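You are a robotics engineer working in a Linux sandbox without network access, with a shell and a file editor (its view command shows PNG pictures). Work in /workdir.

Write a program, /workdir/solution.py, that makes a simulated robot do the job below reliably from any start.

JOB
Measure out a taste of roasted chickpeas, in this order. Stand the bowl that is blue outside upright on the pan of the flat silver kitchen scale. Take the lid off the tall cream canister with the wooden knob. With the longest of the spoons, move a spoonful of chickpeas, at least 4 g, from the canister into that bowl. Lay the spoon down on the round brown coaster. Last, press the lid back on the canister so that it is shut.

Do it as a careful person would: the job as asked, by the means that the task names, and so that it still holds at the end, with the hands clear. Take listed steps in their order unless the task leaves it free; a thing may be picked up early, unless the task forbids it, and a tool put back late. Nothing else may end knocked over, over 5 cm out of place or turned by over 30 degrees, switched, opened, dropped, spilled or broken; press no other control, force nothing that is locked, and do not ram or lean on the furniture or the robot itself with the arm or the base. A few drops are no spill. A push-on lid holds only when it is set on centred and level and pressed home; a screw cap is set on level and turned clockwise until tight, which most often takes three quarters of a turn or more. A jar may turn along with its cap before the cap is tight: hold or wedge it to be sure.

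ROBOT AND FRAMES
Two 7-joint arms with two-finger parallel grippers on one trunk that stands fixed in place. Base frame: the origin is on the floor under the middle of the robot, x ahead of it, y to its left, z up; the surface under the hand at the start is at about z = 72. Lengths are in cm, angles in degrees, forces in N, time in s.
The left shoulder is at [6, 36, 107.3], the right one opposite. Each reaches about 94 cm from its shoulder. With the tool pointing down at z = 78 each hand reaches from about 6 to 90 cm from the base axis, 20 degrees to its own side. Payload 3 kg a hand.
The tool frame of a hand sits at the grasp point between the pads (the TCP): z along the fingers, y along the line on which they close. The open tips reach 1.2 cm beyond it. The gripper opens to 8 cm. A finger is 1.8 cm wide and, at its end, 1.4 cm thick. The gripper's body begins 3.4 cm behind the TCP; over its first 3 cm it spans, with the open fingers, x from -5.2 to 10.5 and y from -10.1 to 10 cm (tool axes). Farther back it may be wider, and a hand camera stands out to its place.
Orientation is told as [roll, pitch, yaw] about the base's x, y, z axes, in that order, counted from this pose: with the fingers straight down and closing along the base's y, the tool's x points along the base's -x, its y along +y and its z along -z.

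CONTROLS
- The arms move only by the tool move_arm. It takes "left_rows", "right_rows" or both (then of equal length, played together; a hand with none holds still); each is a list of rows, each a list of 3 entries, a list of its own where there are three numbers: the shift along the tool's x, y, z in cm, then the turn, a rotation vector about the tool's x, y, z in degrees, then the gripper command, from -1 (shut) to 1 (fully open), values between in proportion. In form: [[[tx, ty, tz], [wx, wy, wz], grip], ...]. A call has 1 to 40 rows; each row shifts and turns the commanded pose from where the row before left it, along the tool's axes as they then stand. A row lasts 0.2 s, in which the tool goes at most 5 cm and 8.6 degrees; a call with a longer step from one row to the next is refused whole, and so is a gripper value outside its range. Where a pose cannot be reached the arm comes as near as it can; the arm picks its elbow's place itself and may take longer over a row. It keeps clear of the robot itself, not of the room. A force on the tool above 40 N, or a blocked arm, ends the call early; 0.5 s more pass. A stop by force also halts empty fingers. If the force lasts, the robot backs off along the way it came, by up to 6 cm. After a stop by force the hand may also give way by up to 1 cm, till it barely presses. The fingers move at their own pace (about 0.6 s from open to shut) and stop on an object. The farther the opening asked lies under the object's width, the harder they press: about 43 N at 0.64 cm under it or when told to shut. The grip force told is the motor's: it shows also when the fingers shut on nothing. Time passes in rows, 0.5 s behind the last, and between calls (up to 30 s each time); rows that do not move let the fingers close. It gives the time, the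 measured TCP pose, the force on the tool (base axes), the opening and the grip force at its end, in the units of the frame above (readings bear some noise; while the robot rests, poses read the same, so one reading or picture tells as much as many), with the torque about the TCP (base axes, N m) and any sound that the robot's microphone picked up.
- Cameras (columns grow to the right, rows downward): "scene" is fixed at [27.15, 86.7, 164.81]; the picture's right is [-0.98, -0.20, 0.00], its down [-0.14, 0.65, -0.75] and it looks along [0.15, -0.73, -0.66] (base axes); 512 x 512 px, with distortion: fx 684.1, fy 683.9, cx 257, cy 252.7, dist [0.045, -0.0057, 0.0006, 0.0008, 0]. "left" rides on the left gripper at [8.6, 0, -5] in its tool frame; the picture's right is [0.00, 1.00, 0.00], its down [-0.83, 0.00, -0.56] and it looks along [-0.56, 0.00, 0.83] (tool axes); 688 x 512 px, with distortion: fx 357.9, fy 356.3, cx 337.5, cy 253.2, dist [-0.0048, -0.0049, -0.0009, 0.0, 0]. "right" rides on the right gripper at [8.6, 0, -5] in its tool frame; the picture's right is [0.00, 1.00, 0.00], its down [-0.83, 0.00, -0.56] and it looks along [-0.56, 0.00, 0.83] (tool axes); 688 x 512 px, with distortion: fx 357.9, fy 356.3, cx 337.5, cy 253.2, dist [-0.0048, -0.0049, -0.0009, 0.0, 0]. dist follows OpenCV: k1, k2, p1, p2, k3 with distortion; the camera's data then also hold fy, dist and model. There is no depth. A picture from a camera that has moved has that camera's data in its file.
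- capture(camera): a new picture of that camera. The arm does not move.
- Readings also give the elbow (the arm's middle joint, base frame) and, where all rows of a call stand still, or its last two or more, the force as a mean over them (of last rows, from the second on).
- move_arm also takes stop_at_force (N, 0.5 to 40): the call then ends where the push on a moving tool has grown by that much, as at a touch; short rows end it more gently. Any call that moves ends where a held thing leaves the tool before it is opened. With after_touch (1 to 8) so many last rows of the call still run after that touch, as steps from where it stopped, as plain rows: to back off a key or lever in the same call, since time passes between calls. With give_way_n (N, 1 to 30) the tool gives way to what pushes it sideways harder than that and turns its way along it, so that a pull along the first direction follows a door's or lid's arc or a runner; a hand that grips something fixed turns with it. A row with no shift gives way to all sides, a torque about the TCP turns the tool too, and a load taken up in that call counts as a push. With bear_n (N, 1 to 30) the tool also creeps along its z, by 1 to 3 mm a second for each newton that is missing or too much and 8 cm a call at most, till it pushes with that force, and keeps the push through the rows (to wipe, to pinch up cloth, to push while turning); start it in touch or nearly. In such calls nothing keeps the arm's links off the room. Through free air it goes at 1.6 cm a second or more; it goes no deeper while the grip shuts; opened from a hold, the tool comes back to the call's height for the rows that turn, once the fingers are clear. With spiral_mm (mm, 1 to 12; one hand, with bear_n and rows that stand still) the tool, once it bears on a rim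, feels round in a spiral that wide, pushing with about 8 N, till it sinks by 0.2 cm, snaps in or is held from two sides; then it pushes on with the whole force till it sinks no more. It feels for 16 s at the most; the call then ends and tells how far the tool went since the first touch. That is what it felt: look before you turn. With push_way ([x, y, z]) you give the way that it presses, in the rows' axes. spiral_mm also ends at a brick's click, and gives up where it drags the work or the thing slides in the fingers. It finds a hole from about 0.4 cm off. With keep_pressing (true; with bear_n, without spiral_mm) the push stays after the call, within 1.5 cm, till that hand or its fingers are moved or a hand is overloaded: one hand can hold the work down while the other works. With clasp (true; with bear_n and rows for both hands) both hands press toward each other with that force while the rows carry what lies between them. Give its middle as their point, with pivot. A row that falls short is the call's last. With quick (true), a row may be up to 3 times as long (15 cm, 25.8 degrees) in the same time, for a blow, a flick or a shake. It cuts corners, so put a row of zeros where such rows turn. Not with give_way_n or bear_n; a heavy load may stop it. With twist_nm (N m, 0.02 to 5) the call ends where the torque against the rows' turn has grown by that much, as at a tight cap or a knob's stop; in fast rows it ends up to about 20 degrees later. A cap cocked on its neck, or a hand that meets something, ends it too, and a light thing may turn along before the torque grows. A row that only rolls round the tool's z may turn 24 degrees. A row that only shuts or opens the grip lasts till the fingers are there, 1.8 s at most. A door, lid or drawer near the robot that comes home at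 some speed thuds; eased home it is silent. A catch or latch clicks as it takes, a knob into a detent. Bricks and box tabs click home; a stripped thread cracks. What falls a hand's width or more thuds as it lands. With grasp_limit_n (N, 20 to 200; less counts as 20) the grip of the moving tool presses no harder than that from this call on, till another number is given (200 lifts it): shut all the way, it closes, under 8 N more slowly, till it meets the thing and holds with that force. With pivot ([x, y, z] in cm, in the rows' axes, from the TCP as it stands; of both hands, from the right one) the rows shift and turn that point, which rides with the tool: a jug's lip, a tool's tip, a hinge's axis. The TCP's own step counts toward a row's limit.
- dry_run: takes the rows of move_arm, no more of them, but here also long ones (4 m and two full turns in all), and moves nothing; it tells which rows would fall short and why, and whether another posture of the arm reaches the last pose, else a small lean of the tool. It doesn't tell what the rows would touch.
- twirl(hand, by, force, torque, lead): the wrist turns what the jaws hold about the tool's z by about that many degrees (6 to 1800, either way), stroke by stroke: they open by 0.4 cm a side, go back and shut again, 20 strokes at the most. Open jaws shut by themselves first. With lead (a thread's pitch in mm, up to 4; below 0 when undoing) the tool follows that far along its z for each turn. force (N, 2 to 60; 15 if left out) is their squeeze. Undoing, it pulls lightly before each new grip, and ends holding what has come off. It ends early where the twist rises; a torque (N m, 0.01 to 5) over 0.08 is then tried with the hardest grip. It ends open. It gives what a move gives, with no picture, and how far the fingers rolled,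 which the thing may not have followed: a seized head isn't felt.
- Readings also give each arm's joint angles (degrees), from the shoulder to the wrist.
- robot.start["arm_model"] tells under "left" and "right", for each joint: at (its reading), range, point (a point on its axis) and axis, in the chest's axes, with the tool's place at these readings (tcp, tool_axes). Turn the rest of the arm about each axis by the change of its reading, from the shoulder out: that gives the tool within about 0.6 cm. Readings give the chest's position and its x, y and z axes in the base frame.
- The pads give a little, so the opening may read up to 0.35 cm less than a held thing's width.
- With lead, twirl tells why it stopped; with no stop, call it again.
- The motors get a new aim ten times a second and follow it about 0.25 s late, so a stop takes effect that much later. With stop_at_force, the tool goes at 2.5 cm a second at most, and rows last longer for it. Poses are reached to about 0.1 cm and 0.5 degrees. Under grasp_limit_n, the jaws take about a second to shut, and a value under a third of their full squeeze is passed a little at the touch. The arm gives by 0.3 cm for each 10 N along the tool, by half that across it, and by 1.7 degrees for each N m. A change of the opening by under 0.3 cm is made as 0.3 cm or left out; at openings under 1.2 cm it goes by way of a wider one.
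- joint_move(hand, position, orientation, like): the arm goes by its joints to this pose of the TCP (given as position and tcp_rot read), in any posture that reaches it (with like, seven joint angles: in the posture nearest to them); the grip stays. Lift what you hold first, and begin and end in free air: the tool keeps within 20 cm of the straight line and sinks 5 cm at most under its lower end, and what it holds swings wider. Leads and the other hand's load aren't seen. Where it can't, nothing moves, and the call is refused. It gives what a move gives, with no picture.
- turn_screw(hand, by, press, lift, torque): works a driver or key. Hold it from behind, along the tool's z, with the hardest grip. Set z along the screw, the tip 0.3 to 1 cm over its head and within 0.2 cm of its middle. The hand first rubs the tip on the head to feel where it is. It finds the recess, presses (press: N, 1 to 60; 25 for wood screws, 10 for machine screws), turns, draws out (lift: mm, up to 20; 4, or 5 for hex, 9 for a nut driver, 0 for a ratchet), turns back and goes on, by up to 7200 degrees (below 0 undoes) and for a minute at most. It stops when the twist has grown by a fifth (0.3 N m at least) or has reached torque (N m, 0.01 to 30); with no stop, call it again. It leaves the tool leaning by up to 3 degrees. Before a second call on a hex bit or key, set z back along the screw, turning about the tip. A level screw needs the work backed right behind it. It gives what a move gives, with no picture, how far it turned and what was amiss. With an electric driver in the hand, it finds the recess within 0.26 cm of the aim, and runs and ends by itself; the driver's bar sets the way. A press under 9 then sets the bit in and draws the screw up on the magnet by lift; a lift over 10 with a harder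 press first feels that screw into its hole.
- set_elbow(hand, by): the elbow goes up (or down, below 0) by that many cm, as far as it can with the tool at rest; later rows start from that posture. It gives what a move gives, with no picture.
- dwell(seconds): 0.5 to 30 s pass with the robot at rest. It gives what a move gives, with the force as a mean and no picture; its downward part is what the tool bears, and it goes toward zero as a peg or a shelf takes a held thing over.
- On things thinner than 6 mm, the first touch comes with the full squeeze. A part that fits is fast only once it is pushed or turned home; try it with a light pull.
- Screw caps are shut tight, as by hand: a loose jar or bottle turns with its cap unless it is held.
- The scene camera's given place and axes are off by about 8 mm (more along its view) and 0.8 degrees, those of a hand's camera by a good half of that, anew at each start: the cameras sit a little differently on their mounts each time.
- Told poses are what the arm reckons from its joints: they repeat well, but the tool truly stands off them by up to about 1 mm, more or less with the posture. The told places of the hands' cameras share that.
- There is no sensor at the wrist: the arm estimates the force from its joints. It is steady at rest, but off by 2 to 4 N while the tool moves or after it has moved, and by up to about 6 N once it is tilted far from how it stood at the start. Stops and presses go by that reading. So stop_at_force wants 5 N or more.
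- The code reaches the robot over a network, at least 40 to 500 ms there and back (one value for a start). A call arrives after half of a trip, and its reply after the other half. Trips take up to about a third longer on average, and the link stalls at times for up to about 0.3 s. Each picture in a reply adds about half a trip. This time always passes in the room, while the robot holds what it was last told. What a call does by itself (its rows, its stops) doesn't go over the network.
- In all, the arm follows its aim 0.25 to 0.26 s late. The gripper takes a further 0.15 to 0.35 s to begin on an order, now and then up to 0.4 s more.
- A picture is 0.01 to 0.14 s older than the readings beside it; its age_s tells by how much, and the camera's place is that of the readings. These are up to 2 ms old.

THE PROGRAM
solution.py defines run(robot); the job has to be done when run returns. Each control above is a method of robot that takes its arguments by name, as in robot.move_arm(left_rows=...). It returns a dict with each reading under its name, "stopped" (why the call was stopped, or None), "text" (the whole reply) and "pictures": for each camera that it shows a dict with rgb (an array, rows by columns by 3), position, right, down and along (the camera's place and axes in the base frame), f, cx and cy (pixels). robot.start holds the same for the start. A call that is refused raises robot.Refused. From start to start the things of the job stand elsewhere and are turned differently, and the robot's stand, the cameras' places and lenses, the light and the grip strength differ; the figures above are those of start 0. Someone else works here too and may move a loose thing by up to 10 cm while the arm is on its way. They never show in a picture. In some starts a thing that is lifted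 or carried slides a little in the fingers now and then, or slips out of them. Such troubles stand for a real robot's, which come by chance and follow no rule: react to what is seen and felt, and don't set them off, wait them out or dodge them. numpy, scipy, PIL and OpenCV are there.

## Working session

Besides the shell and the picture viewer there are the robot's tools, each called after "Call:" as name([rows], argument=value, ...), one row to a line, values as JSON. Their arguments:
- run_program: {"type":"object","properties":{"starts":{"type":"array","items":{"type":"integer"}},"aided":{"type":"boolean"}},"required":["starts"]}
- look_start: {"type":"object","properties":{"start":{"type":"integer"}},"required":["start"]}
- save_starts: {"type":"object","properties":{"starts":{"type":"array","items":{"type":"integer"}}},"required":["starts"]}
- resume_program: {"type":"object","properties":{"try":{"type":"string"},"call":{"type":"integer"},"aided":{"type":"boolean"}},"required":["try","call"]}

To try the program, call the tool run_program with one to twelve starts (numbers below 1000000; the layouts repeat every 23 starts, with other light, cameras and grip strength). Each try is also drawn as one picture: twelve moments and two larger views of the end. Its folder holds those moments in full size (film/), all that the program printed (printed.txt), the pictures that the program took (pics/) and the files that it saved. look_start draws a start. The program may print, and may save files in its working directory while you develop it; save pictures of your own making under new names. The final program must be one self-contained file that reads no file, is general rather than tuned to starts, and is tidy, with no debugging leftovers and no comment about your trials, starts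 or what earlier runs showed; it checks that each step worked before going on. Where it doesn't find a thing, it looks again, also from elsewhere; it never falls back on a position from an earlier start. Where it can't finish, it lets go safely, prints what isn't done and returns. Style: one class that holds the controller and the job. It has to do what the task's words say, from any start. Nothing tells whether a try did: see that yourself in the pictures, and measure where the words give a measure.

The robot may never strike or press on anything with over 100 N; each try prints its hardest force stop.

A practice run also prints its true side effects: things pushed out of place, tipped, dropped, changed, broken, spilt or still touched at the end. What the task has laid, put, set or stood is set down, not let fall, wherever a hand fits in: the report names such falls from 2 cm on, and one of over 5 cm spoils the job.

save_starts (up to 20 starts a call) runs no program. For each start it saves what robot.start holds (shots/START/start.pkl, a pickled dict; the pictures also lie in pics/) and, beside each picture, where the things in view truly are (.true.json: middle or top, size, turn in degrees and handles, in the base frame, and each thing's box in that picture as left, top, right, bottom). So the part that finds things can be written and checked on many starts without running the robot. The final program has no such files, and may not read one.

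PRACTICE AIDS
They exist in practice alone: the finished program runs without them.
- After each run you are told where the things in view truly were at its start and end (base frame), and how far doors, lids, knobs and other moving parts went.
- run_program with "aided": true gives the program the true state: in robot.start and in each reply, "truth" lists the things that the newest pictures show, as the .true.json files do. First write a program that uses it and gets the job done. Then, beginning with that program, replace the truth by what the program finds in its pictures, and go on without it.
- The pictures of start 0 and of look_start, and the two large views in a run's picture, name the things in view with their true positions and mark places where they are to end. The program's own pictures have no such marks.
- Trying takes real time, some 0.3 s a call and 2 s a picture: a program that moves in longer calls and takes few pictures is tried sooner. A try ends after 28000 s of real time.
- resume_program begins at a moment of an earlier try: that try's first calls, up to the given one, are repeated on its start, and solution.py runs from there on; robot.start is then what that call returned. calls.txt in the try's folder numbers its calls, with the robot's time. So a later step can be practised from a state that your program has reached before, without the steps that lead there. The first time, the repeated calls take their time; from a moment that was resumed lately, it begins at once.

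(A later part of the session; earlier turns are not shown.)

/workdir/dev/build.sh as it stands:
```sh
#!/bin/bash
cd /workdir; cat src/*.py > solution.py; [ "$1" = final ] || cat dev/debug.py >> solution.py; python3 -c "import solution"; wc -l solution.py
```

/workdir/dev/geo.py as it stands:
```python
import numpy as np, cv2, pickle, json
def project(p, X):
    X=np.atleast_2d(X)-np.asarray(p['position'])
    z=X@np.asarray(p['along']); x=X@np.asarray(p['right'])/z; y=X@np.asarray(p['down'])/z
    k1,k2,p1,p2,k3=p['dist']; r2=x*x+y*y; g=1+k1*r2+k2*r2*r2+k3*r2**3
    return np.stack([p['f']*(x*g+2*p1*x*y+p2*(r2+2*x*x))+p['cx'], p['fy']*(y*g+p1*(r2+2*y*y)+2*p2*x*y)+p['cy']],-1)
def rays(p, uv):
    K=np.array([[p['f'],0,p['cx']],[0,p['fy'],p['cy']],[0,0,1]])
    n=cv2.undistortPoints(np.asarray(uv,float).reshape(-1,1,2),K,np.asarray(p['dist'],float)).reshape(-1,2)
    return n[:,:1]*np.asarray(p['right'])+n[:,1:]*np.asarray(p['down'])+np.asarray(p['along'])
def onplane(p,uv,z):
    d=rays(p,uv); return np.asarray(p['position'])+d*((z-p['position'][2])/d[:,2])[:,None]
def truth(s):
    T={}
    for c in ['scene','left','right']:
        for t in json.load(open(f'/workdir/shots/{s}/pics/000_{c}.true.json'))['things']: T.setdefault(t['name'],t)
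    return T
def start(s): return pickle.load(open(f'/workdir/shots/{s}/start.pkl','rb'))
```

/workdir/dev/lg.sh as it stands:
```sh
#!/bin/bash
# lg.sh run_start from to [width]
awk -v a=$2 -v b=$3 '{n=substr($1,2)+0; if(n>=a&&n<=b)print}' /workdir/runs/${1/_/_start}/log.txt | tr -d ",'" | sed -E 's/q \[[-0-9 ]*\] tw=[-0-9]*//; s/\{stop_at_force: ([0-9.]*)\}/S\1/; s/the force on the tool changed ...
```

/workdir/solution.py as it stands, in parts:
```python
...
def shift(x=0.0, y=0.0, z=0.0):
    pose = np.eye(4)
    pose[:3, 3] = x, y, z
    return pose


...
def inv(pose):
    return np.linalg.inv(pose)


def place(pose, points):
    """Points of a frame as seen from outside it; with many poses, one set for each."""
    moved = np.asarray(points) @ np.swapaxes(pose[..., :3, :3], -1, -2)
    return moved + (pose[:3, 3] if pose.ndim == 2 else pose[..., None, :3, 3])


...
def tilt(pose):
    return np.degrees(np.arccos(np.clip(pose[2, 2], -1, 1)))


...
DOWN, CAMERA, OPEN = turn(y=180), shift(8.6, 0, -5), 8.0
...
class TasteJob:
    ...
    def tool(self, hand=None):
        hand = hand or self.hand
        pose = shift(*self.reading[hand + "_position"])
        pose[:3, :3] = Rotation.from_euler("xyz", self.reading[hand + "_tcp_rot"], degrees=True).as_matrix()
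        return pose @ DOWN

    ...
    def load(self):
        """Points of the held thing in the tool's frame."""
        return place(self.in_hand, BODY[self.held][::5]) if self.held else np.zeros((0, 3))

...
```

View /workdir/dev/m3.png

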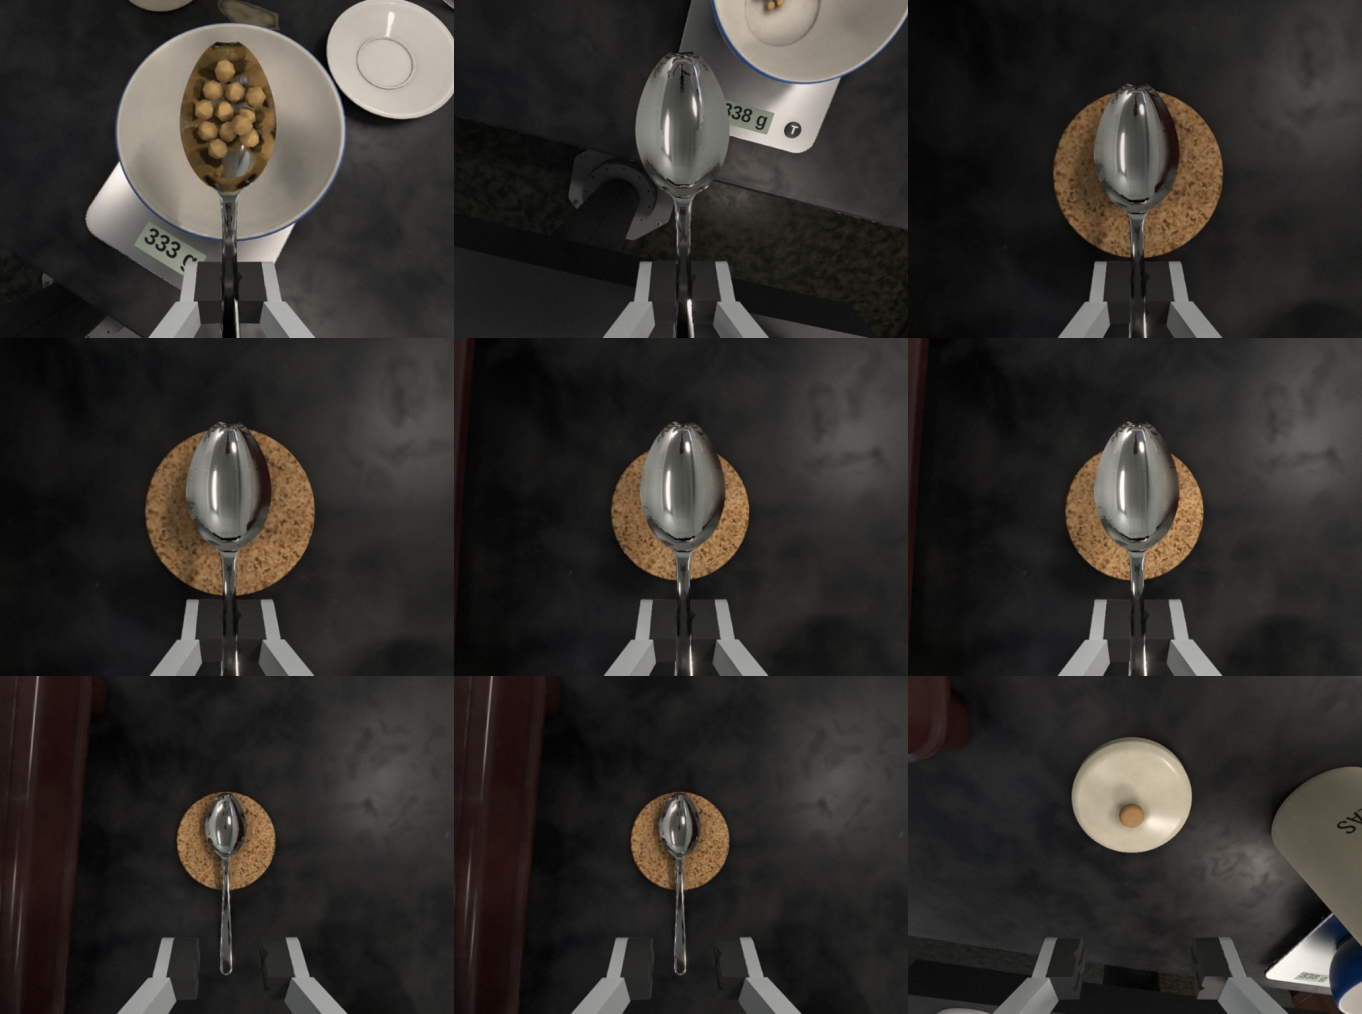

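```bash
cd /workdir; dev/build.sh; sed -n 1,200p dev/debug.py
```

```text
1542 solution.py


# ---- development harness (not part of the final program)
import pickle, time, traceback, json
NAMES={'bowl':'rinsing bowl','scale':'kitchen scale','coaster':'coaster','canister':'chickpea canister','lid':'lid','spoon':'spoon'}
class Spy:
    def __init__(s, robot): s.r=robot; s.start=robot.start; s.Refused=robot.Refused; s.truth={}; s.calls=0; s.fresh={}
    def __getattr__(s, name):
        def call(**kw):
            d=getattr(s.r,name)(**kw); s.calls+=1; s.last=d
            if d.get('truth') is not None and d.get('pictures'):
                s.fresh={t['name']:t for t in d['truth']}; s.truth.update(s.fresh)
            return d
        return call
class Debug(TasteJob):
    def __init__(s, robot):
        super().__init__(Spy(robot)); s.log=open('log.txt','w'); s.n=0; s.notes=[]
    def say(s,*a): print(f"[{s.robot.calls} {s.reading['clock']:.0f}s]",*a,file=s.log,flush=True)
    def err(s,name):
        t=s.robot.fresh.get(NAMES[name])
        if not t: return ''
        c=place(s.things[name],(0,0,{'bowl':3.4,'scale':.9,'coaster':.3,'canister':6.75,'lid':2.2,'spoon':.9}[name]))
        return f"err={(c-t['centre']).round(2).tolist()} tilt={tilt(s.things[name]):.0f}/{t.get('tilt')}"+(f" yaw={wrap(heading(s.things[name])-t['yaw']):.0f}" if name=='spoon' else '')
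    def snap(s,hand):
        v=super().snap(hand); s.n+=1; p=v['picture']
        pickle.dump({'pic':p,'truth':list(s.robot.fresh.values()),'read':{k:x for k,x in s.reading.items() if k not in('pictures','text','truth')},'things':dict(s.things),'held':s.held,'in_hand':s.in_hand,'bias':s.hold_bias,'droop':s.droop,'mount':s.mount_error,'hand':hand},open(f'p{s.n:02d}.pkl','wb'))
        return v
    drop_at=None
    def send(s,paths,**o):
        if s.held=='spoon' and s.drop_at is not None:
            h=s.hand; k=s.drop_at; s.drop_at-=len(paths[h])
            if s.drop_at<0:
                s.drop_at=None; rows=s.rows({h:paths[h][:k+1]})[h+'_rows']+[[[0,0,0],[0,0,0],0]]*3
                s.reading=s.robot.move_arm(**{h+'_rows':rows}); s.say('DROP',place(inv(s.things['canister'])@s.tool()@s.in_hand,(9.45,0,1.4)).round(1)); return s.stay(4)
        try: super().send(paths,**o)
        finally:
            h=list(paths)[0]; r=s.reading; d=inv(paths[h][-1])@s.tool(h)
            s.say(' mv',h[0],len(paths[h]),o or '',r[h+'_position'],f"d={np.linalg.norm(d[:3,3]):.2f}/{np.linalg.norm(rotvec(d)):.1f}",'F',r[h+'_wrist_force'],'w',r[h+'_gripper_width'],'q',np.round(r[h+'_joint angles']).astype(int).tolist(),f"tw={s.posture(h,s.tool(h)).twist:.0f}",r.get('heard') or '',(r['stopped'] or '').replace('stopped in ','')[:70])
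    def fit(s,view,name,*a,**k):
        r=super().fit(view,name,*a,**k); s.fits.append(f'{r[1]:.2f}/{len(r[2])}'); return r
    fits=[]
    def look(s,name,*a,**k):
        s.fits=[]; old=s.things[name]; r=super().look(name,*a,**k)
        s.say('look',f'p{s.n:02d}',name,r is not None,s.fits if len(s.fits)<6 else s.fits[:1]+sorted(s.fits[1:])[-3:],f'moved={apart(old,s.things[name]):.2f}',s.err(name))
        if apart(old,s.things[name])>1.5: s.notes.append(f'{name} moved {apart(old,s.things[name]):.0f}@{s.robot.calls}')
        return r
    def grasp(s,name):
        s.fits=[]; r=super().grasp(name); s.say('grasp',f'p{s.n:02d}',name,r,s.fits,s.err(name),'in_hand',s.in_hand[:3,3].round(2),'bias',s.hold_bias[:3,3].round(2),rotvec(s.hold_bias).round(1)); return r
    def check_hold(s):
        s.fits=[]; old=s.in_hand; name=s.held; r=super().check_hold(); d=s.in_hand@inv(old)
        if not s.fits: return r
        s.say('hold',f'p{s.n:02d}',name,[s.fits[0],max(s.fits[1:])],d[:3,3].round(2),rotvec(d).round(1),s.err(name)); return r
    def spoon_is_upturned(s):
        s.fits=[]; r=super().spoon_is_upturned(); s.say('UPTURNED',f'p{s.n:02d}',r,s.fits,s.err('spoon')); s.notes.append(f'upturned {r}'); return r
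    def plan_drag(s):
        r=super().plan_drag(); s.say('DRAG',r[0],(inv(s.things['spoon'])@r[1])[:3,3].round(1),r[2][:2,3].round(1)); s.notes.append('drag'); return r
    def triangulate(s,views,name,pose,fr):
        s.fits=[]; r,q=super().triangulate(views,name,pose,fr); old=s.things[name]; s.things[name]=r; s.say('TRI',f'p{s.n:02d}',s.fits[-3:],s.err(name),'roll',round(np.degrees(np.arctan2(r[2,1],r[2,2])))); s.things[name]=old
        if 'leaning' not in s.notes[-1:]: s.notes.append('leaning')
        return r,q
    def in_reach(s,path):
        r=super().in_reach(path)
        if not r: s.say('NOREACH',path[0][:3,3].round(0),attitude(path[0]).round(0),s.robot.last.get('text')[:200])
        return r
    def fill_depth(s,view):
        r=super().fill_depth(view); s.say('fill',f'p{s.n:02d}',round(r,1)); s.notes.append(f'fill {r:.1f}'); return r
    def read_display(s,view):
        r=super().read_display(view); s.say('display',f'p{s.n:02d}',r); s.notes.append(r); return r
    def recover(s,t):
        s.say('RECOVER',traceback.format_stack()[-2][:0]); return super().recover(t)
    def attempt(s,step):
        s.say('STEP',step.__name__)
        def wrapped():
            try: step()
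            except Exception as e: s.say('ERROR',e,[f'{f.name}:{f.lineno}' for f in traceback.extract_tb(e.__traceback__)][1:]); raise
        r=super().attempt(wrapped)
        if step.__name__=='survey':
            s.say(' '.join(f"{n}{(p[:2,3]-s.robot.truth[NAMES[n]]['centre'][:2]).round(2)}" for n,p in s.things.items() if NAMES[n] in s.robot.truth))
            pickle.dump((s.things,s.clutter,s.table_box,s.mount_error),open('survey.pkl','wb'))
        return r
def run(robot):
    job=Debug(robot)
    try: job.run()
    except Exception as e:
        job.say(traceback.format_exc()); print('CRASH',repr(e)[:150])
    print(job.notes)
```

Call:
run_program(starts=[168], aided=true)

```text
start 168: the program ran to its end; ended at 262 s after 142 calls; force stops 0; side effects: none; picture: runs/053_start168/film.png
truly, at the start (base frame, cm): rinsing bowl middle [42.6, 21.1, 75.4], turned -142.0 degrees; kitchen scale pan top [50.8, -21.0, 73.8], turned -90.0 degrees; chickpea canister middle [65.9, -3.6, 78.7], turned 129.0 degrees; spoon middle [42.9, 4.4, 72.9], turned -165.0 degrees; coaster middle [90.0, 14.2, 72.3], turned 20.0 degrees; mug middle [71.4, 38.2, 84.4], turned -114.0 degrees; mug middle [78.3, 37.5, 84.4], turned -128.0 degrees; lid middle [65.9, -3.6, 86.3], turned 129.0 degrees; paper napkin middle [72.5, 49.9, 81.2], its own corners [[65.7, 56.6, 83.7], [65.4, 43.0, 83.4], [80.4, 43.1, 80.8], [80.4, 56.7, 80.8]], 100% lying open; paper napkin middle [72.5, 49.9, 81.0], its own corners [[65.7, 56.7, 83.5], [65.4, 43.1, 83.2], [80.4, 43.2, 80.7], [80.4, 56.8, 80.7]], 98% lying open; paper napkin middle [72.5, 49.9, 80.9], its own corners [[65.6, 56.6, 83.3], [65.4, 43.1, 83.1], [80.4, 43.1, 80.6], [80.4, 56.7, 80.6]], 100%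 lying open; paper napkin middle [72.5, 49.9, 80.8], its own corners [[65.6, 56.7, 83.2], [65.4, 43.1, 82.9], [80.4, 43.2, 80.5], [80.4, 56.8, 80.5]], 97% lying open; kitchen scale middle [49.0, -21.0, 72.9], turned -90.0 degrees; tea cup middle [87.2, 38.1, 83.6], turned -97.0 degrees; kitchen scale tare button middle [40.4, -26.5, 73.9], slid to -0.0 (shut 0.0, open 0.2); serving tray middle [85.0, 45.0, 82.0], turned -90.0 degrees
truly, at the end (base frame, cm): rinsing bowl middle [50.9, -20.8, 77.2], turned 145.0 degrees; kitchen scale pan top [50.8, -21.0, 73.8], turned -90.0 degrees; chickpea canister middle [66.1, -3.6, 78.7], turned 129.0 degrees; spoon middle [86.6, 14.4, 73.2], turned -2.0 degrees; coaster middle [90.2, 14.1, 72.3], turned 20.0 degrees
truly, parts that move: kitchen scale tare button slides from 0 (shut) to 2 (open) mm: -0 at the start, -0 to -0 on the way, -0 at the end
Done, with 10 g of chickpeas in the bowl.
[333.0, 'fill 4.6', nan, 343.0]
```

```bash
cd /workdir/dev; ./lg.sh 053_168 72 125 190; grep -h "look.*spoon" ../runs/051_start*/log.txt | tail -0; for d in ../runs/051_start* ../runs/041_start*; do echo $d $(awk '/STEP rest_spoon/{f=1} /STEP stand_bowl/{f=0} f&&/hold|look.*spoon/' $d/log.txt | tr -d "',"| sed -E 's/^\[[0-9]+ [0-9]+s\] //; s/p[0-9]+ spoon//; s/ +/ /g' | cut -c1-130 | tr '\n' '|'); done
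```

```text
[72 119s] mv l 15 S7.0 [44.1 4.8 76.53] d=0.09/0.0 F [-0.4 -0.1 -1.5] w 2.64 
[73 119s] look p23 spoon True [0.96/265] moved=0.06 err=[-0.3 0.0 0.0] tilt=0/0 yaw=0
[74 123s] mv l 17 S6 [43.91 4.78 73.55] d=0.97/0.2 F [0.0 -0.8 -1.4] w 2.64 row 15 (left hand): FORCE
[75 124s] mv l 1 [43.9 4.77 73.7] d=0.01/0.0 F [-0.6 -0.1 -2.4] w 2.64 
[76 126s] mv l 3 [43.9 4.77 73.7] d=0.00/0.5 F [-0.1 -0.6 -2.1] w 0.71 
[77 126s] grasp p24 spoon True [0.81/179 0.81/180] err=[-0.3 -0.1 0.0] tilt=0/3 yaw=-1 in_hand [0.38 0.02 2.15] bias [ 0.01 -0.03 0.08] [-0.1 -1.2 0.2]
[78 128s] mv l 4 [43.86 4.73 76.72] d=0.06/0.4 F [-0.9 0.2 -3.0] w 0.71 
[79 128s] hold p25 spoon [0.85/181 0.86/188] [-0. 0. 0.] [0. 0. 0.] err=[-0.26 -0.02 0.02] tilt=0/3 yaw=-0
[81 138s] mv l 34 [60.05 -9.44 88.84] d=0.12/0.4 F [-1.0 0.6 -0.4] w 0.71 
[82 138s] hold p26 spoon [0.72/157 0.80/173] [-0.19 0.01 -0.01] [-0. 0.4 -0.1] err=[-0.01 -0.02 -0.05] tilt=8/8 yaw=0
[83 138s] look p27 canister True [0.68/182 0.68/183] moved=0.09 err=[-0.02 -0.12 0.05] tilt=0/0
[84 140s] mv l 1 [60.13 -9.36 88.82] d=0.10/0.3 F [-0.6 0.2 -1.3] w 0.71 
[85 143s] mv l 11 [62.09 -7.49 96.57] d=0.14/0.5 F [0.2 0.7 -2.5] w 0.71 
[86 146s] mv l 13 S7.0 [62.28 -7.27 90.36] d=0.09/0.2 F [0.1 0.7 -1.7] w 0.71 
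[87 150s] mv l 14 S10 [63.96 -5.63 86.93] d=0.04/0.1 F [0.6 0.5 -1.7] w 0.71 
[88 157s] mv l 32 S10 [60.13 -9.42 88.4] d=0.02/0.3 F [-0.7 -1.4 -1.1] w 0.71 
[90 164s] mv l 30 [43.12 -24.97 85.48] d=0.08/0.4 F [-0.8 0.7 -1.0] w 0.71 
[91 164s] look p28 bowl True [0.93/252] moved=0.29 err=[-0.06 -0.09 0.0] tilt=0/0
[92 166s] mv l 1 [43.42 -25.15 85.49] d=0.06/0.3 F [-1.0 0.4 -1.2] w 0.71 
[93 173s] mv l 32 S7.0 [49.03 -22.03 87.72] d=0.11/0.4 F [-0.8 0.3 -2.3] w 0.71 
[94 175s] mv l 4 [48.96 -22.0 87.68] d=0.08/0.3 F [-0.8 1.6 -2.4] w 0.71 
[95 176s] mv l 3 [48.96 -22.0 87.7] d=0.02/0.0 F [-0.8 1.5 -2.6] w 0.71 
[96 178s] mv l 3 [48.9 -21.92 94.67] d=0.10/0.1 F [-0.8 -0.1 -2.3] w 0.71 
[98 182s] mv l 15 [32.49 -16.11 92.16] d=0.17/0.4 F [-0.9 1.0 -1.1] w 0.68 
[99 182s] look p29 scale True [1.00/56] moved=0.07 err=[-0.04 0.01 0.0] tilt=0/0
[99 182s] display p29 nan
[101 190s] mv l 31 [38.8 -27.05 90.19] d=0.11/0.3 F [-0.4 0.5 -3.1] w 0.65 
[102 190s] look p30 scale True [0.98/62] moved=0.05 err=[-0.09 0.02 0.0] tilt=0/0
[102 190s] display p30 343.0
[102 190s] STEP rest_spoon
[104 199s] mv l 38 [85.81 14.11 77.01] d=0.16/0.1 F [-0.1 1.0 -0.5] w 0.62 
[105 199s] hold p31 spoon [0.28/57 0.69/114] [0.04 0.07 0.24] [ -0.6 -22.5 -2.8] err=[0.99 -0.18 -0.11] tilt=20/6 yaw=2
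[106 199s] look p32 coaster True [0.99/103] moved=0.22 err=[0.0 -0.25 0.0] tilt=0/0
[108 202s] mv l 2 [86.2 14.04 79.91] d=0.02/0.1 F [0.0 1.4 -0.8] w 0.62 
[109 202s] hold p33 spoon [0.53/83 0.71/115] [-0.51 -0.01 -0.17] [-0.2 8.8 2.8] err=[0.66 -0.21 -0.06] tilt=12/7 yaw=0
[110 202s] look p34 coaster True [1.00/99] moved=0.03 err=[-0.02 -0.23 0.0] tilt=0/0
[112 205s] mv l 1 [86.57 14.02 78.81] d=0.09/0.2 F [0.0 1.1 -0.1] w 0.62 
[113 205s] hold p35 spoon [0.63/104 0.77/131] [0.07 0.06 0.01] [-0.2 -4.6 -3.2] err=[0.59 -0.33 -0.07] tilt=16/6 yaw=3
[114 205s] look p36 coaster True [0.99/91] moved=0.04 err=[-0.0 -0.27 0.0] tilt=0/0
[115 207s] mv l 1 [86.52 14.07 79.28] d=0.09/0.2 F [0.0 0.8 -0.6] w 0.62 
[116 212s] mv l 20 S6 [86.49 14.15 74.5] d=0.16/0.5 F [-1.3 -0.1 1.0] w 0.62 
[117 214s] mv l 3 [86.5 14.15 74.51] d=0.01/0.6 F [0.2 0.4 -0.4] w 2.6 
[118 216s] mv l 10 [86.42 14.22 87.52] d=0.11/0.0 F [-0.6 0.7 -1.1] w 2.6 
[119 216s] look p37 spoon True [0.73/131] moved=0.32 err=[0.45 -0.27 0.05] tilt=0/2 yaw=1
[120 216s] look p38 coaster True [1.00/93] moved=0.15 err=[-0.06 -0.2 0.0] tilt=0/0
[120 216s] STEP stand_bowl
[120 216s] STEP shut_canister
[121 220s] mv l 9 [62.81 15.72 88.8] d=0.21/0.4 F [0.4 -0.4 -1.1] w 4.62 
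[122 220s] look p39 lid True [0.98/164] moved=0.23 err=[-0.24 -0.18 0.0] tilt=0/0
[123 222s] mv l 1 [62.74 15.91 85.96] d=0.08/0.2 F [-0.7 1.2 -1.0] w 4.62 
[124 226s] mv l 15 S7.0 [62.68 15.9 78.94] d=0.03/0.6 F [-0.2 -0.2 -0.6] w 4.62 
[125 226s] look p40 lid True [0.87/182] moved=0.06 err=[-0.18 -0.2 0.0] tilt=0/0
../runs/051_start145 hold [0.48/87 0.79/160] [-0.01 0.03 0.08] [-0. -2.3 0.3] err=[0.07 -0.13 -0.08] tilt=0/2 yaw=-0|look True [0.84/156] moved=0.20 err=[0.09 0.02 0.05] tilt=0/4 yaw=-0|
../runs/051_start146 hold [0.46/85 0.74/130] [ 0.08 -0.03 0.11] [ 0. -6.4 0.6] err=[0.3 0.57 -0.07] tilt=7/3 yaw=-0|look True [0.88/159] moved=0.44 err=[0.19 0.1 0.05] tilt=0/2 yaw=0|
../runs/051_start147 hold [0.73/119 0.73/130] [0. 0. 0.] [-0. -0. 0.] err=[0.05 -0.05 0.06] tilt=2/2 yaw=0|look True [0.85/158] moved=0.20 err=[-0.11 -0.13 0.05] tilt=0/2 yaw=-1|
../runs/051_start148 hold [0.68/134 0.73/141] [0. 0. 0.] [ 0. -0. -0.] err=[0.22 -0.03 0.07] tilt=2/2 yaw=-1|look True [0.76/141] moved=0.03 err=[0.22 -0.04 0.05] tilt=0/2 yaw=-0|
../runs/051_start149 hold [0.37/72 0.72/132] [ 0.2 -0.05 0.16] [ 0.1 -9.7 1.8] err=[-0.02 -0.58 0.04] tilt=8/4 yaw=-0|hold [0.72/128 0.79/140] [ 0.03 -0.04 0.01] [-0. 0.5 0. ] err=[0.0 -0.58 -0.03] tilt=7/4 yaw=-0|look True [0.75/131] moved=0.57 err=[-0.22 -0.2 0.05] tilt=0/2 yaw=-0|
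../runs/051_start150 hold [0.54/93 0.83/155] [ 0.05 -0.1 -0.01] [ 0.1 -1.5 2. ] err=[0.01 -0.23 0.12] tilt=1/3 yaw=-1|look True [0.81/149] moved=0.28 err=[-0.08 -0.17 0.05] tilt=0/4 yaw=-0|
../runs/051_start151 hold [0.71/132 0.78/143] [0. 0. 0.] [-0. 0. 0.] err=[-0.21 -0.14 0.04] tilt=2/2 yaw=1|look True [0.84/155] moved=0.10 err=[-0.14 -0.06 0.05] tilt=0/2 yaw=1|
../runs/051_start152 hold [0.44/75 0.84/150] [-0.03 0.09 0.03] [-0. -1. 0.3] err=[0.18 0.06 0.1] tilt=1/1 yaw=-1|look True [0.92/172] moved=0.02 err=[0.18 -0.09 0.05] tilt=0/4 yaw=0|
../runs/051_start153 hold [0.27/47 0.66/109] [-0.18 -0.01 0.14] [ -0. -13.7 -0.7] err=[0.43 -0.31 0.09] tilt=12/6 yaw=0|hold [0.57/97 0.74/129] [-0.01 0.07 0.06] [-0. -1.6 -3.1] err=[0.36 -0.36 -0.06] tilt=14/6 yaw=3|look True [0.82/137] moved=0.56 err=[-0.05 0.04 0.05] tilt=0/4 yaw=-1|
../runs/051_start154 hold [0.44/75 0.75/144] [0.17 0.15 0.17] [ -0.2 -11.5 -3.2] err=[0.72 0.08 0.03] tilt=10/6 yaw=1|hold [0.74/140 0.76/62] [-0. 0. 0.] [-0. 0. -0.] err=[0.6 0.04 -0.06] tilt=10/7 yaw=1|look True [0.92/169] moved=0.39 err=[0.29 -0.14 0.05] tilt=0/7 yaw=1|
../runs/051_start155 hold [0.36/65 0.74/122] [0.27 0.03 0.24] [ -0.4 -15.7 -2.7] err=[0.64 -0.38 -0.02] tilt=16/6 yaw=3|hold [0.63/105 0.74/55] [-0.23 0.06 -0.08] [-0.1 0.5 -1.7] err=[0.33 -0.4 -0.13] tilt=15/7 yaw=5|look True [0.56/83 0.80/140 0.14/31 0.19/32] moved=0.49 err=[-0.08 -0.24 -0.3] tilt=0/2 yaw=-1|
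../runs/051_start156 hold [0.31/51 0.71/129] [ 0.03 -0.05 0.01] [-0. -1.1 -1.7] err=[0.29 0.06 -0.07] tilt=2/3 yaw=1|look True [0.79/147] moved=0.11 err=[-0.03 0.1 0.05] tilt=0/4 yaw=-0|
../runs/041_start116 hold [0.36/65 0.77/151] [ 0.26 -0.17 0.18] [ 0.2 -11.7 2.4] err=[0.29 0.26 -0.01] tilt=10/8 yaw=-1|hold [0.76/141 0.80/151] [0. 0. 0.] [ 0. -0. -0.] err=[0.28 0.31 0.01] tilt=10/8 yaw=-2|look True [0.83/155] moved=0.26 err=[0.3 0.07 0.05] tilt=0/2 yaw=0|
../runs/041_start117 hold [0.28/48 0.80/148] [-0.05 0.18 0.03] [-0. -0.6 0.2] err=[0.14 0.14 0.02] tilt=1/1 yaw=-1|look True [0.96/182] moved=0.09 err=[0.05 0.1 0.0] tilt=0/0 yaw=-1|look True [0.94/178] moved=0.24 err=[-0.05 -0.12 0.0] tilt=0/0 yaw=-1|look True [0.94/291] moved=0.05 err=[-0.07 -0.07 0.0] tilt=0/0 yaw=-0|hold [0.77/135 0.77/136] [0. 0. 0.] [ 0. 0. -0.] err=[-0.1 0.01 -0.1] tilt=0/0 yaw=1|hold [0.40/66 0.80/134] [0.2 0.18 0.14] [-0.1 -5.8 -2.4] err=[0.37 -0.05 -0.06] tilt=4/2 yaw=3|look True [0.77/143] moved=0.28 err=[0.28 0.44 0.05] tilt=0/2 yaw=4|
../runs/041_start138
../runs/041_start141 hold [0.70/127 0.81/156] [0.16 0.15 0.04] [-0.1 -2.7 -2. ] err=[0.26 -0.59 0.02] tilt=3/18 yaw=3|look True [0.67/106 0.33/36 0.42/77 0.87/154] moved=0.71 err=[0.04 -0.29 -0.3] tilt=0/14 yaw=0|
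../runs/041_start142 hold [0.83/142 0.85/144] [0. 0. 0.] [-0. -0. -0.] err=[-0.58 0.09 0.04] tilt=0/10 yaw=1|look True [0.94/166] moved=0.34 err=[-0.3 0.13 0.0] tilt=0/0 yaw=0|look True [0.97/181] moved=0.24 err=[-0.1 -0.01 0.0] tilt=0/0 yaw=0|look True [0.96/277] moved=0.01 err=[-0.09 -0.01 0.0] tilt=0/0 yaw=0|hold [0.72/150 0.79/161] [-0.04 0.03 0.02] [-0. 0.4 0. ] err=[-0.09 -0.1 0.01] tilt=0/2 yaw=-1|hold [0.67/125 0.78/153] [0.08 0.14 0.06] [ 0.1 -0.4 -1.8] err=[0.15 -0.18 -0.02] tilt=3/3 yaw=2|look True [0.79/146] moved=0.13 err=[0.04 0.08 0.05] tilt=0/2 yaw=0|
../runs/041_start50 hold [0.26/46 0.72/125] [-0.06 -0.06 0.22] [ 0.3 -18.7 3.1] err=[0.45 0.52 -0.1] tilt=19/14 yaw=1|look True [0.94/177] moved=0.66 err=[0.31 -0.14 0.0] tilt=0/0 yaw=0|look True [0.96/177] moved=0.27 err=[0.06 -0.03 0.0] tilt=0/0 yaw=0|look True [0.96/279] moved=0.03 err=[0.05 -0.01 0.0] tilt=0/0 yaw=0|hold [0.88/168 0.86/165] [0. 0. 0.] [ 0. -0. -0.] err=[0.05 0.09 0.03] tilt=0/1 yaw=0|hold [0.74/141 0.76/144] [0. 0. 0.] [ 0. -0. -0.] err=[0.08 -0.05 0.03] tilt=2/2 yaw=0|look True [0.86/160] moved=0.05 err=[0.09 0.0 0.05] tilt=0/4 yaw=0|
```

```bash
cd /workdir/dev; cat > slide.py <<'E'
import sys,glob,pickle,numpy as np
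sys.path.insert(0,'/workdir')
from solution import *
def tool(r,h):
    p=shift(*r[h+'_position']); p[:3,:3]=Rotation.from_euler('xyz',r[h+'_tcp_rot'],degrees=True).as_matrix(); return p@DOWN
for run in sys.argv[1:]:
    print(run)
    for f in sorted(glob.glob('/workdir/runs/%s/p[0-9]*.pkl'%run.replace('_','_start'))):
        d=pickle.load(open(f,'rb'))
        if d['held']!='spoon': continue
        t=[t for t in d['truth'] if t['name']=='spoon']
        if not t: continue
        t=t[0]; T=tool(d['read'],d['hand'])
        est=T@d['in_hand']
        print(f[-7:-4],'w',d['read'][d['hand']+'_gripper_width'],'true c in tool',place(inv(T),np.array(t['centre'])).round(2),'tilt',t.get('tilt'),'| est(before) c',place(d['in_hand'],(0,0,.9)).round(2),'tilt',round(tilt(est)),'lean',round(tilt(T@DOWN)), {k:v for k,v in t.items() if k not in('name','centre','box','tilt')} if f.endswith('25.pkl') else '')
E
python3 slide.py 053_168 051_153 051_155 051_154
```

```text
053_168
p25 w 0.71 true c in tool [ 0.58 -0.04  1.25] tilt 3 | est(before) c [0.81 0.01 1.36] tilt 0 lean 29 {'size': [18.9, 3.9, 1.8], 'yaw': -164.0, 'foot_top_z': [74.9, 76.9], 'handles': [[45.4, 5.2, 75.9]]}
p26 w 0.71 true c in tool [0.69 0.01 1.31] tilt 8 | est(before) c [0.81 0.01 1.36] tilt 8 lean 37 
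p27 w 0.71 true c in tool [0.69 0.01 1.31] tilt 8 | est(before) c [0.64 0.02 1.34] tilt 8 lean 37 
p28 w 0.71 true c in tool [0.68 0.01 1.35] tilt 8 | est(before) c [0.64 0.02 1.34] tilt 8 lean 37 
p29 w 0.68 true c in tool [ 0.34 -0.02  1.25] tilt 10 | est(before) c [0.64 0.02 1.34] tilt 9 lean 20 
p30 w 0.65 true c in tool [-0.31  0.05  1.15] tilt 13 | est(before) c [0.64 0.02 1.34] tilt 9 lean 20 
p31 w 0.62 true c in tool [-0.68 -0.08  1.12] tilt 6 | est(before) c [0.64 0.02 1.34] tilt 2 lean 31 
p32 w 0.62 true c in tool [-0.68 -0.08  1.12] tilt 6 | est(before) c [0.12 0.09 1.72] tilt 20 lean 31 
p33 w 0.62 true c in tool [-0.68 -0.09  1.13] tilt 7 | est(before) c [0.12 0.09 1.72] tilt 20 lean 31 
p34 w 0.62 true c in tool [-0.68 -0.09  1.13] tilt 7 | est(before) c [-0.13  0.1   1.51] tilt 12 lean 31 
p35 w 0.62 true c in tool [-0.65 -0.16  1.14] tilt 6 | est(before) c [-0.13  0.1   1.51] tilt 11 lean 31 
p36 w 0.62 true c in tool [-0.7  -0.16  1.23] tilt 6 | est(before) c [-0.18  0.17  1.51] tilt 16 lean 31 
051_153
p25 w 0.73 true c in tool [ 0.95 -0.03  1.35] tilt 2 | est(before) c [0.82 0.11 1.3 ] tilt 0 lean 29 {'size': [18.9, 3.9, 1.8], 'yaw': -4.0, 'foot_top_z': [74.9, 76.8], 'handles': [[37.5, 0.9, 75.8]]}
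p26 w 0.73 true c in tool [ 0.96 -0.07  1.36] tilt 8 | est(before) c [0.82 0.11 1.3 ] tilt 8 lean 37 
p27 w 0.73 true c in tool [ 0.96 -0.07  1.36] tilt 8 | est(before) c [0.8  0.17 1.31] tilt 8 lean 37 
p28 w 0.7 true c in tool [ 0.46 -0.05  1.35] tilt 7 | est(before) c [0.8  0.17 1.31] tilt 8 lean 37 
p29 w 0.7 true c in tool [ 0.44 -0.04  1.32] tilt 10 | est(before) c [0.8  0.17 1.31] tilt 8 lean 20 
p30 w 0.7 true c in tool [ 0.43 -0.01  1.4 ] tilt 11 | est(before) c [0.8  0.17 1.31] tilt 9 lean 20 
p31 w 0.68 true c in tool [-0.19 -0.03  1.42] tilt 6 | est(before) c [0.8  0.17 1.31] tilt 2 lean 31 
p32 w 0.68 true c in tool [-0.19 -0.03  1.42] tilt 6 | est(before) c [0.28 0.15 1.6 ] tilt 12 lean 31 
p33 w 0.68 true c in tool [-0.11 -0.04  1.39] tilt 6 | est(before) c [0.28 0.15 1.6 ] tilt 12 lean 31 
p34 w 0.68 true c in tool [-0.11 -0.04  1.39] tilt 6 | est(before) c [0.24 0.21 1.67] tilt 14 lean 31 
051_155
p25 w 0.73 true c in tool [1.08 0.02 1.45] tilt 7 | est(before) c [0.92 0.36 1.37] tilt 0 lean 29 {'size': [18.9, 3.9, 1.8], 'yaw': -166.0, 'foot_top_z': [74.7, 77.0], 'handles': [[50.9, -2.9, 75.8]]}
p26 w 0.76 true c in tool [0.97 0.02 1.57] tilt 7 | est(before) c [0.92 0.36 1.37] tilt 8 lean 37 
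p27 w 0.76 true c in tool [0.97 0.02 1.57] tilt 7 | est(before) c [0.97 0.17 1.47] tilt 6 lean 37 
p28 w 0.76 true c in tool [ 0.79 -0.06  1.71] tilt 4 | est(before) c [0.97 0.17 1.47] tilt 8 lean 39 
p29 w 0.73 true c in tool [ 0.41 -0.05  1.5 ] tilt 15 | est(before) c [0.97 0.17 1.47] tilt 11 lean 20 
p30 w 0.73 true c in tool [0.35 0.   1.51] tilt 15 | est(before) c [0.97 0.17 1.47] tilt 11 lean 20 
p31 w 0.73 true c in tool [ 0.21 -0.    1.52] tilt 6 | est(before) c [0.97 0.17 1.47] tilt 0 lean 31 
p32 w 0.73 true c in tool [ 0.21 -0.    1.52] tilt 6 | est(before) c [0.81 0.17 1.91] tilt 16 lean 31 
p33 w 0.73 true c in tool [ 0.29 -0.07  1.5 ] tilt 7 | est(before) c [0.81 0.17 1.91] tilt 16 lean 31 
p34 w 0.73 true c in tool [ 0.29 -0.07  1.5 ] tilt 7 | est(before) c [0.6  0.21 1.83] tilt 15 lean 31 
051_154
p36 w 0.73 true c in tool [0.8  0.11 1.28] tilt 1 | est(before) c [ 0.94 -0.12  1.32] tilt 0 lean 29 
p37 w 0.73 true c in tool [0.83 0.1  1.21] tilt 8 | est(before) c [ 0.94 -0.12  1.32] tilt 8 lean 37 
p38 w 0.73 true c in tool [0.9  0.05 1.26] tilt 8 | est(before) c [ 0.94 -0.12  1.32] tilt 8 lean 37 
p39 w 0.73 true c in tool [ 0.5  -0.02  1.3 ] tilt 4 | est(before) c [ 0.94 -0.12  1.32] tilt 8 lean 37 
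p40 w 0.73 true c in tool [0.56 0.06 1.29] tilt 14 | est(before) c [ 0.94 -0.12  1.32] tilt 9 lean 20 
p41 w 0.7 true c in tool [0.21 0.   1.35] tilt 16 | est(before) c [ 0.94 -0.12  1.32] tilt 9 lean 20 
p42 w 0.7 true c in tool [0.19 0.06 1.3 ] tilt 6 | est(before) c [ 0.94 -0.12  1.32] tilt 2 lean 31 
p43 w 0.7 true c in tool [ 0.19 -0.04  1.3 ] tilt 6 | est(before) c [ 0.82 -0.01  1.65] tilt 10 lean 31 
p44 w 0.7 true c in tool [0.34 0.04 1.29] tilt 7 | est(before) c [ 0.82 -0.01  1.65] tilt 10 lean 31 
p45 w 0.7 true c in tool [0.34 0.04 1.29] tilt 7 | est(before) c [ 0.82 -0.01  1.65] tilt 10 lean 31 
```

```bash
cd /workdir/dev; cat vt.py; ls; ls ../runs | awk -F_ '{print $1}' | uniq -c | tr '\n' ' '; nproc; for r in 033 034 035 036 037 038 039 040 041 047 051 053; do echo -n "$r: "; cat ../runs/${r}_*/log.txt 2>/dev/null | grep -c "hold.*spoon"; done
```

```text
import sys,time,pickle,json,glob,os
exec(''.join(open(f).read() for f in sorted(glob.glob('/workdir/src/*.py'))))
from geo import truth,start
class Fake:
    Refused=KeyError
    def __init__(s,n): s.start=start(n%23)
def V(n=0): return TasteJob(Fake(n))
NAMES={'bowl':'rinsing bowl','scale':'kitchen scale pan','coaster':'coaster','canister':'chickpea canister','lid':'lid','spoon':'spoon'}
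def tpose(T,name):
    t=T[NAMES[name]]
    if name=='scale': return shift(t['top'][0]-1.8,t['top'][1],72)
    return shift(t['centre'][0],t['centre'][1],72 if name in('canister','bowl') and t['centre'][2]-t['size'][2]/2<72.1 else t['centre'][2]-t['size'][2]/2)@turn(z=t['yaw'] if name=='spoon' else 0)
def load(v,f):
    d=pickle.load(open(f,'rb')); p=d['pic']
    h=d.get('hand') or min(HANDS,key=lambda h:np.linalg.norm(np.array(d['read'][h+'_position'])-p['position']))
    v.reading=d['read']; v.robot.capture=lambda camera:{'pictures':{h:p}}; v.hand=h
    if 'things' in d: v.things=dict(d['things']); v.held=d['held']; v.mount_error=d['mount']
    return v.snap(h),{t['name']:t for t in (d['truth'] or [])}
def draw(v,view,items,k=1):
    im=cv2.resize(view['picture']['rgb'][...,::-1],None,fx=k,fy=k,interpolation=cv2.INTER_CUBIC)
    for c in cv2.findContours(view['hidden'],cv2.RETR_LIST,cv2.CHAIN_APPROX_SIMPLE)[0]: cv2.polylines(im,[c*k],True,(255,0,255),1)
    for name,pose in items:
        for pts,_ in v.outline(lambda p:v.project(view,place(pose,p)),name,4.0):
            for u in v.project(view,place(pose,pts)): cv2.circle(im,tuple(np.round((u+0.5)*k-0.5).astype(int)),0 if k<3 else 1,(0,255,0),-1)
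    return im
def crop(v,view,name,pose,size=300):
    u=v.project(view,place(pose,np.vstack([p[0] for p in SHAPES[name]]))); c=(u.min(0)+u.max(0))/2; w=(u.max(0)-u.min(0)).max()*1.12
    k=size/w; M=np.array([[k,0,size/2-k*c[0]],[0,k,size/2-k*c[1]]])
    im=cv2.warpAffine(view['picture']['rgb'][...,::-1].copy(),M,(size,size),flags=cv2.INTER_CUBIC)
    for pts,_ in v.outline(lambda p:v.project(view,place(pose,p)),name,8/k):
        for p in v.project(view,place(pose,pts)): cv2.circle(im,tuple(np.round(M@[*p,1]).astype(int)),0,(0,255,0),-1)
    return im
def mosaic(ims,cols,out):
    ims=ims+[ims[0]*0]*(-len(ims)%cols)
    cv2.imwrite(out,np.vstack([np.hstack(ims[i:i+cols]) for i in range(0,len(ims),cols)]))
base.py
bowlprof.py
build.sh
calib.pkl
clutter.pkl
debug.py
digits.pkl
droop.pkl
droploop.sh
e1.py
e2.py
e4.py
e5.py
e6.py
e7.py
e8.py
e9.py
ends.py
esc.txt
geo.py
glyphs.txt
griptest.sh
holds.pkl
lg.sh
m0.png
m1.png
m2.png
m3.png
mont.py
mounts.pkl
ov.py
resume.py
s0.txt
s1.txt
side.py
sim.py
slide.py
slips.py
stress.py
sub.py
summ.py
t.png
t1.py
t10.py
t11.py
t12.py
t13.py
t14.py
t15.py
t16.py
t17.py
t18.py
t19.py
t2.png
t2.py
t20.py
t21.py
t22.py
t23.py
t24.py
t25.py
t26.py
t27.py
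t28.py
t29.py
t3.py
t30.py
t31.py
t32.py
t33.py
t34.py
t35.py
t36.py
t37.py
t38.py
t39.py
t4.py
t40.py
t41.py
t42.py
t43.py
t44.py
t45.py
t46.py
t47.py
t48.py
t49.py
t5.py
t50.py
t51.py
t52.py
t53.py
t54.py
t55.py
t56.py
t6.py
t7.py
t8.py
t9.py
tile.py
vt.py
z.png
z.py
z2.png
      1 003       1 004       1 005       1 006       4 007       8 008       4 009       8 010       8 011       8 012       1 013       1 014       8 015       1 016       8 017       1 018       1 019       1 020       1 021       1 022       1 023      10 024      12 025       1 026       1 027       1 028       1 029       1 030       1 031      12 032      12 033       1 034       1 035       1 036       6 037       1 038       1 039      10 040       6 041       1 042       1 043       1 044       1 045       1 046       1 047       1 048       1 049       1 050      12 051      12 052       1 053 2
033: 91
034: 28
035: 59
036: 64
037: 43
038: 41
039: 2
040: 69
041: 24
047: 0
051: 42
053: 5
```

```bash
cd /workdir/dev; cat t56.py; echo ------; cat t55.py; echo -----; cat t54.py; grep -l holds.pkl *.py
```

```text
from vt import *
import itertools
rows={h:[] for h in HANDS}; v=V()
for f in glob.glob('/workdir/runs/0[34][0-9]_*/p*.pkl')[::2]:
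    d=pickle.load(open(f,'rb')); v.reading=d['read']; h=d['hand']; t=v.tool(h); q=d['read'][h+'_joint angles']
    x,y,_=t[:3,3]-SHOULDER[h]; rows[h].append((np.degrees(np.arctan2(y,x)),heading(t@DOWN),v.winding(h,t),*q,v.posture(h,t).roll))
for h in HANDS:
    R=np.array(rows[h]); b,yaw,w=R[:,:3].T; q=R[:,3:10]
    for s7,s5 in itertools.product((1,-1),repeat=2):
        about=b+s7*q[:,6]+s5*q[:,4]*np.cos(np.radians(q[:,5])); e=wrap(yaw-about)
        if abs(e).mean()<30:
            dis=abs(about+e-w)>1
            print(h,len(R),s7,s5,'resid mean',abs(e).mean().round(1),'max',abs(e).max().round(),'differs from the model',dis.sum(),np.unique(R[dis,10].round(-1)))
------
from sim import *
import io,contextlib
class M(Mock):
    def plan_spoon(s,grips,scooping):
        r=super().plan_spoon(grips,scooping)
        if scooping and not s.held and not getattr(s,'done',0) and s.things['lid'][2,3]<75:
            s.done=1; t=''
            for h in HANDS:
                p=s.things['spoon']@grips; pick=s.room(h,p,LOW_THINGS); P=s.posture(h,p)
                work=np.minimum(s.spoon_room(h,grips,'canister',scoop_path(s.fill+DIG)[2:]),s.spoon_room(h,grips,'bowl',POUR))
                t+=' | '+h[0]+' '+' '.join(f"{'*' if h==r[0] and np.allclose(g,r[1]) else ''}{a:.1f}/{w:.1f}/r{ro:.0f}b{b:.0f}" for g,a,w,ro,b in zip(grips,pick,work,P.roll,P.bend))
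            s.line=t; s.flip=abs(s.posture(r[0],s.things['spoon']@r[1]).roll)
        return r
for n in range(23):
    m=M(n)
    with contextlib.redirect_stdout(io.StringIO()): m.run()
    if m.flip>85: print(n,m.line)
-----
from vt import *
import re
rows=[]
for f in sorted(glob.glob('/workdir/runs/*/log.txt')):
    run=f.split('/')[-2]
    if int(run[:3])<20: continue
    L=open(f).read().split('\n')
    for i,l in enumerate(L):
        m=re.search(r'grasp p(\d+) (\w+) True',l)
        if not m: continue
        q=eval(re.search(r' q (\[[^\]]*\])',L[i-1]).group(1)); h=L[i-1].split()[3]
        try: d=pickle.load(open(f.replace('log.txt',f'p{int(m.group(1)):02d}.pkl'),'rb'))
        except: continue
        v=V(); v.reading=d['read']; P=v.posture(d['hand'],v.tool(d['hand']))
        nr=0; out=''
        for x in L[i+1:i+40]:
            if 'NOREACH' in x: nr+=1
            if 'out of reach' in x: out='OUT'; break
            if ' grasp ' in x: break
        if abs(P.roll)>85 or abs(q[4])>100 or out: rows.append((abs(P.roll),f"{run} {m.group(2):5s} {h} q={q} model roll {P.roll:.0f} bend {P.bend:.0f} noreach {nr} {out}"))
for r in sorted(rows): print(r[1])
t52.py
t53.py
```

```bash
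cd /workdir/dev; cat t52.py; echo ------; cat t53.py
```

```text
from vt import *
import re
from multiprocessing import Pool
def true_pitch(t):
    c,h=np.array(t['centre']),np.array(t['handles'][0]); s=np.degrees(np.arctan2(h[2]-c[2],np.hypot(*(c-h)[:2])))
    H=np.diff(t['foot_top_z'])[0]; best=None
    P,R=np.meshgrid(np.arange(-89,89,.25),np.arange(0,15,.5)); p,r=np.radians(P),np.radians(R)
    ti=np.degrees(np.arccos(np.cos(p)*np.cos(r)))
    h=18.9*np.abs(np.sin(p))+3.9*np.abs(np.sin(r))*np.cos(p)+1.8*np.cos(p)*np.cos(r)
    e=((ti-t['tilt'])/.5)**2+((h-H)/.1)**2+((P-s)/2)**2
    return P.flat[e.argmin()]
def job(r):
    out=[]; L=open(r+'/log.txt').read().split('\n'); base=None; laden=False; last=0
    for i,l in enumerate(L):
        if "stop_at_force': 10" in l: laden=True
        if ' display ' in l or 'slipped' in l: laden=False
        if ' TRI ' in l: base=None
        m=re.search(r'(grasp|hold) p(\d+) spoon',l)
        if not m: continue
        n=int(m.group(2))
        if m.group(1)=='grasp': base=None; continue
        try: v=V(); view,T=load(v,f'{r}/p{n:02d}.pkl'); d=pickle.load(open(f'{r}/p{n:02d}.pkl','rb'))
        except Exception as e: continue
        if 'spoon' not in T or 'bias' not in d or T['spoon']['tilt']>85: continue
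        pit=lambda ih: np.degrees(np.arcsin(-(v.tool()@ih)[2,0]))
        if base is None: base=d['in_hand']; prev=base
        tp=true_pitch(T['spoon'])
        # start from the true pose of the check before
        v.held='spoon'; v.hold_bias=d['bias']; v.in_hand=prev; expected=prev@inv(v.hold_bias); slide=np.array(SLIDE['spoon'])
        def f(ih,fr):
            pose,s,e=v.fit(view,'spoon',v.tool()@ih,fr,0.5,inv(ih)@PINCH); ih=inv(v.tool())@pose
            return s,len(e),int((e[:,8]==0).sum()),pit(ih@v.hold_bias)-pit(prev),ih@v.hold_bias
        fits=[(None,*f(expected,0.01*slide))]+[(y,*f(swing(0,y)@expected,slide)) for _,y in SWINGS['spoon']]
        out.append(dict(run=r.split('/')[-1],n=n,laden=laden,true=tp-pit(prev),arm=np.linalg.norm(base[:3,3]),fits=[x[:5] for x in fits]))
        good=min(fits,key=lambda x:abs(x[4]-(tp-pit(prev)))+3*(1-x[1])+10*(x[2]<60))
        prev=good[5] if abs(good[4]-(tp-pit(prev)))<3 else swing(0,-(tp-pit(prev)))@prev
    return out
if __name__=='__main__':
    runs=[r for r in sorted(glob.glob('/workdir/runs/0[234]*')) if os.path.exists(r+'/log.txt') and r.split('/')[-1][:3] in('025','033','035','036','037','038','039','040')]
    with Pool(os.cpu_count()) as p: res=sum(p.map(job,runs,1),[])
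    pickle.dump(res,open('holds.pkl','wb')); print(len(runs),len(res))
------
import pickle,numpy as np
R=pickle.load(open('holds.pkl','rb'))
def old(r):
    f=r['fits']; best=max(.5,f[0][1]+.06); o=0
    for y,s,n,nb,p in f[1:]:
        if s-abs(y)/500>best: best,o=s-abs(y)/500,p
    return o
def rule(lim,pen,margin,floor,key):
    def g(r):
        f=r['fits']; k=lambda x: {'n':x[2],'sn':x[1]*x[2],'nb':x[3]*2}[key]
        best=max(floor,k(f[0])*margin); o=0
        for x in f[1:]:
            if x[0]>=lim and x[1]>.5 and k(x)*(1-abs(x[4])*pen)>best: best,o=k(x)*(1-abs(x[4])*pen),x[4]
        return o
    return g
def rep(name,g,show=False):
    s=f'{name:28s}'
    for lab,S in (('short laden',[r for r in R if r['arm']<3.2 and r['laden']]),('short empty',[r for r in R if r['arm']<3.2 and not r['laden']]),('long laden',[r for r in R if r['arm']>=3.2 and r['laden']]),('long empty',[r for r in R if r['arm']>=3.2 and not r['laden']])):
        e=np.array([g(r)-r['true'] for r in S]); s+=f' | {lab} {len(S)} rms {np.sqrt((e**2).mean()):4.1f} max {abs(e).max():4.0f} >5:{(abs(e)>5).sum():2d}'
        if show:
            for r,x in zip(S,e):
                if abs(x)>4.5: print('   ',lab,r['run'],r['n'],f"true {r['true']:.1f} est {g(r):.1f}")
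    print(s)
rep('rigid',lambda r:0); rep('old',old)
for key in('n','sn','nb'):
  for lim in(-56,-24,-12):
    for pen in(0,.005):
      rep(f'{key} {lim} {pen}',rule(lim,pen,1.07,60 if key!='sn' else 40,key))
rep('x',rule(-56,.005,1.07,60,'n'),True)
print()
for m in (1.07,1.15,1.25):
  for pen in (.003,.005,.008): rep(f'sn {m} {pen}',rule(-56,pen,m,0,'sn'))
```

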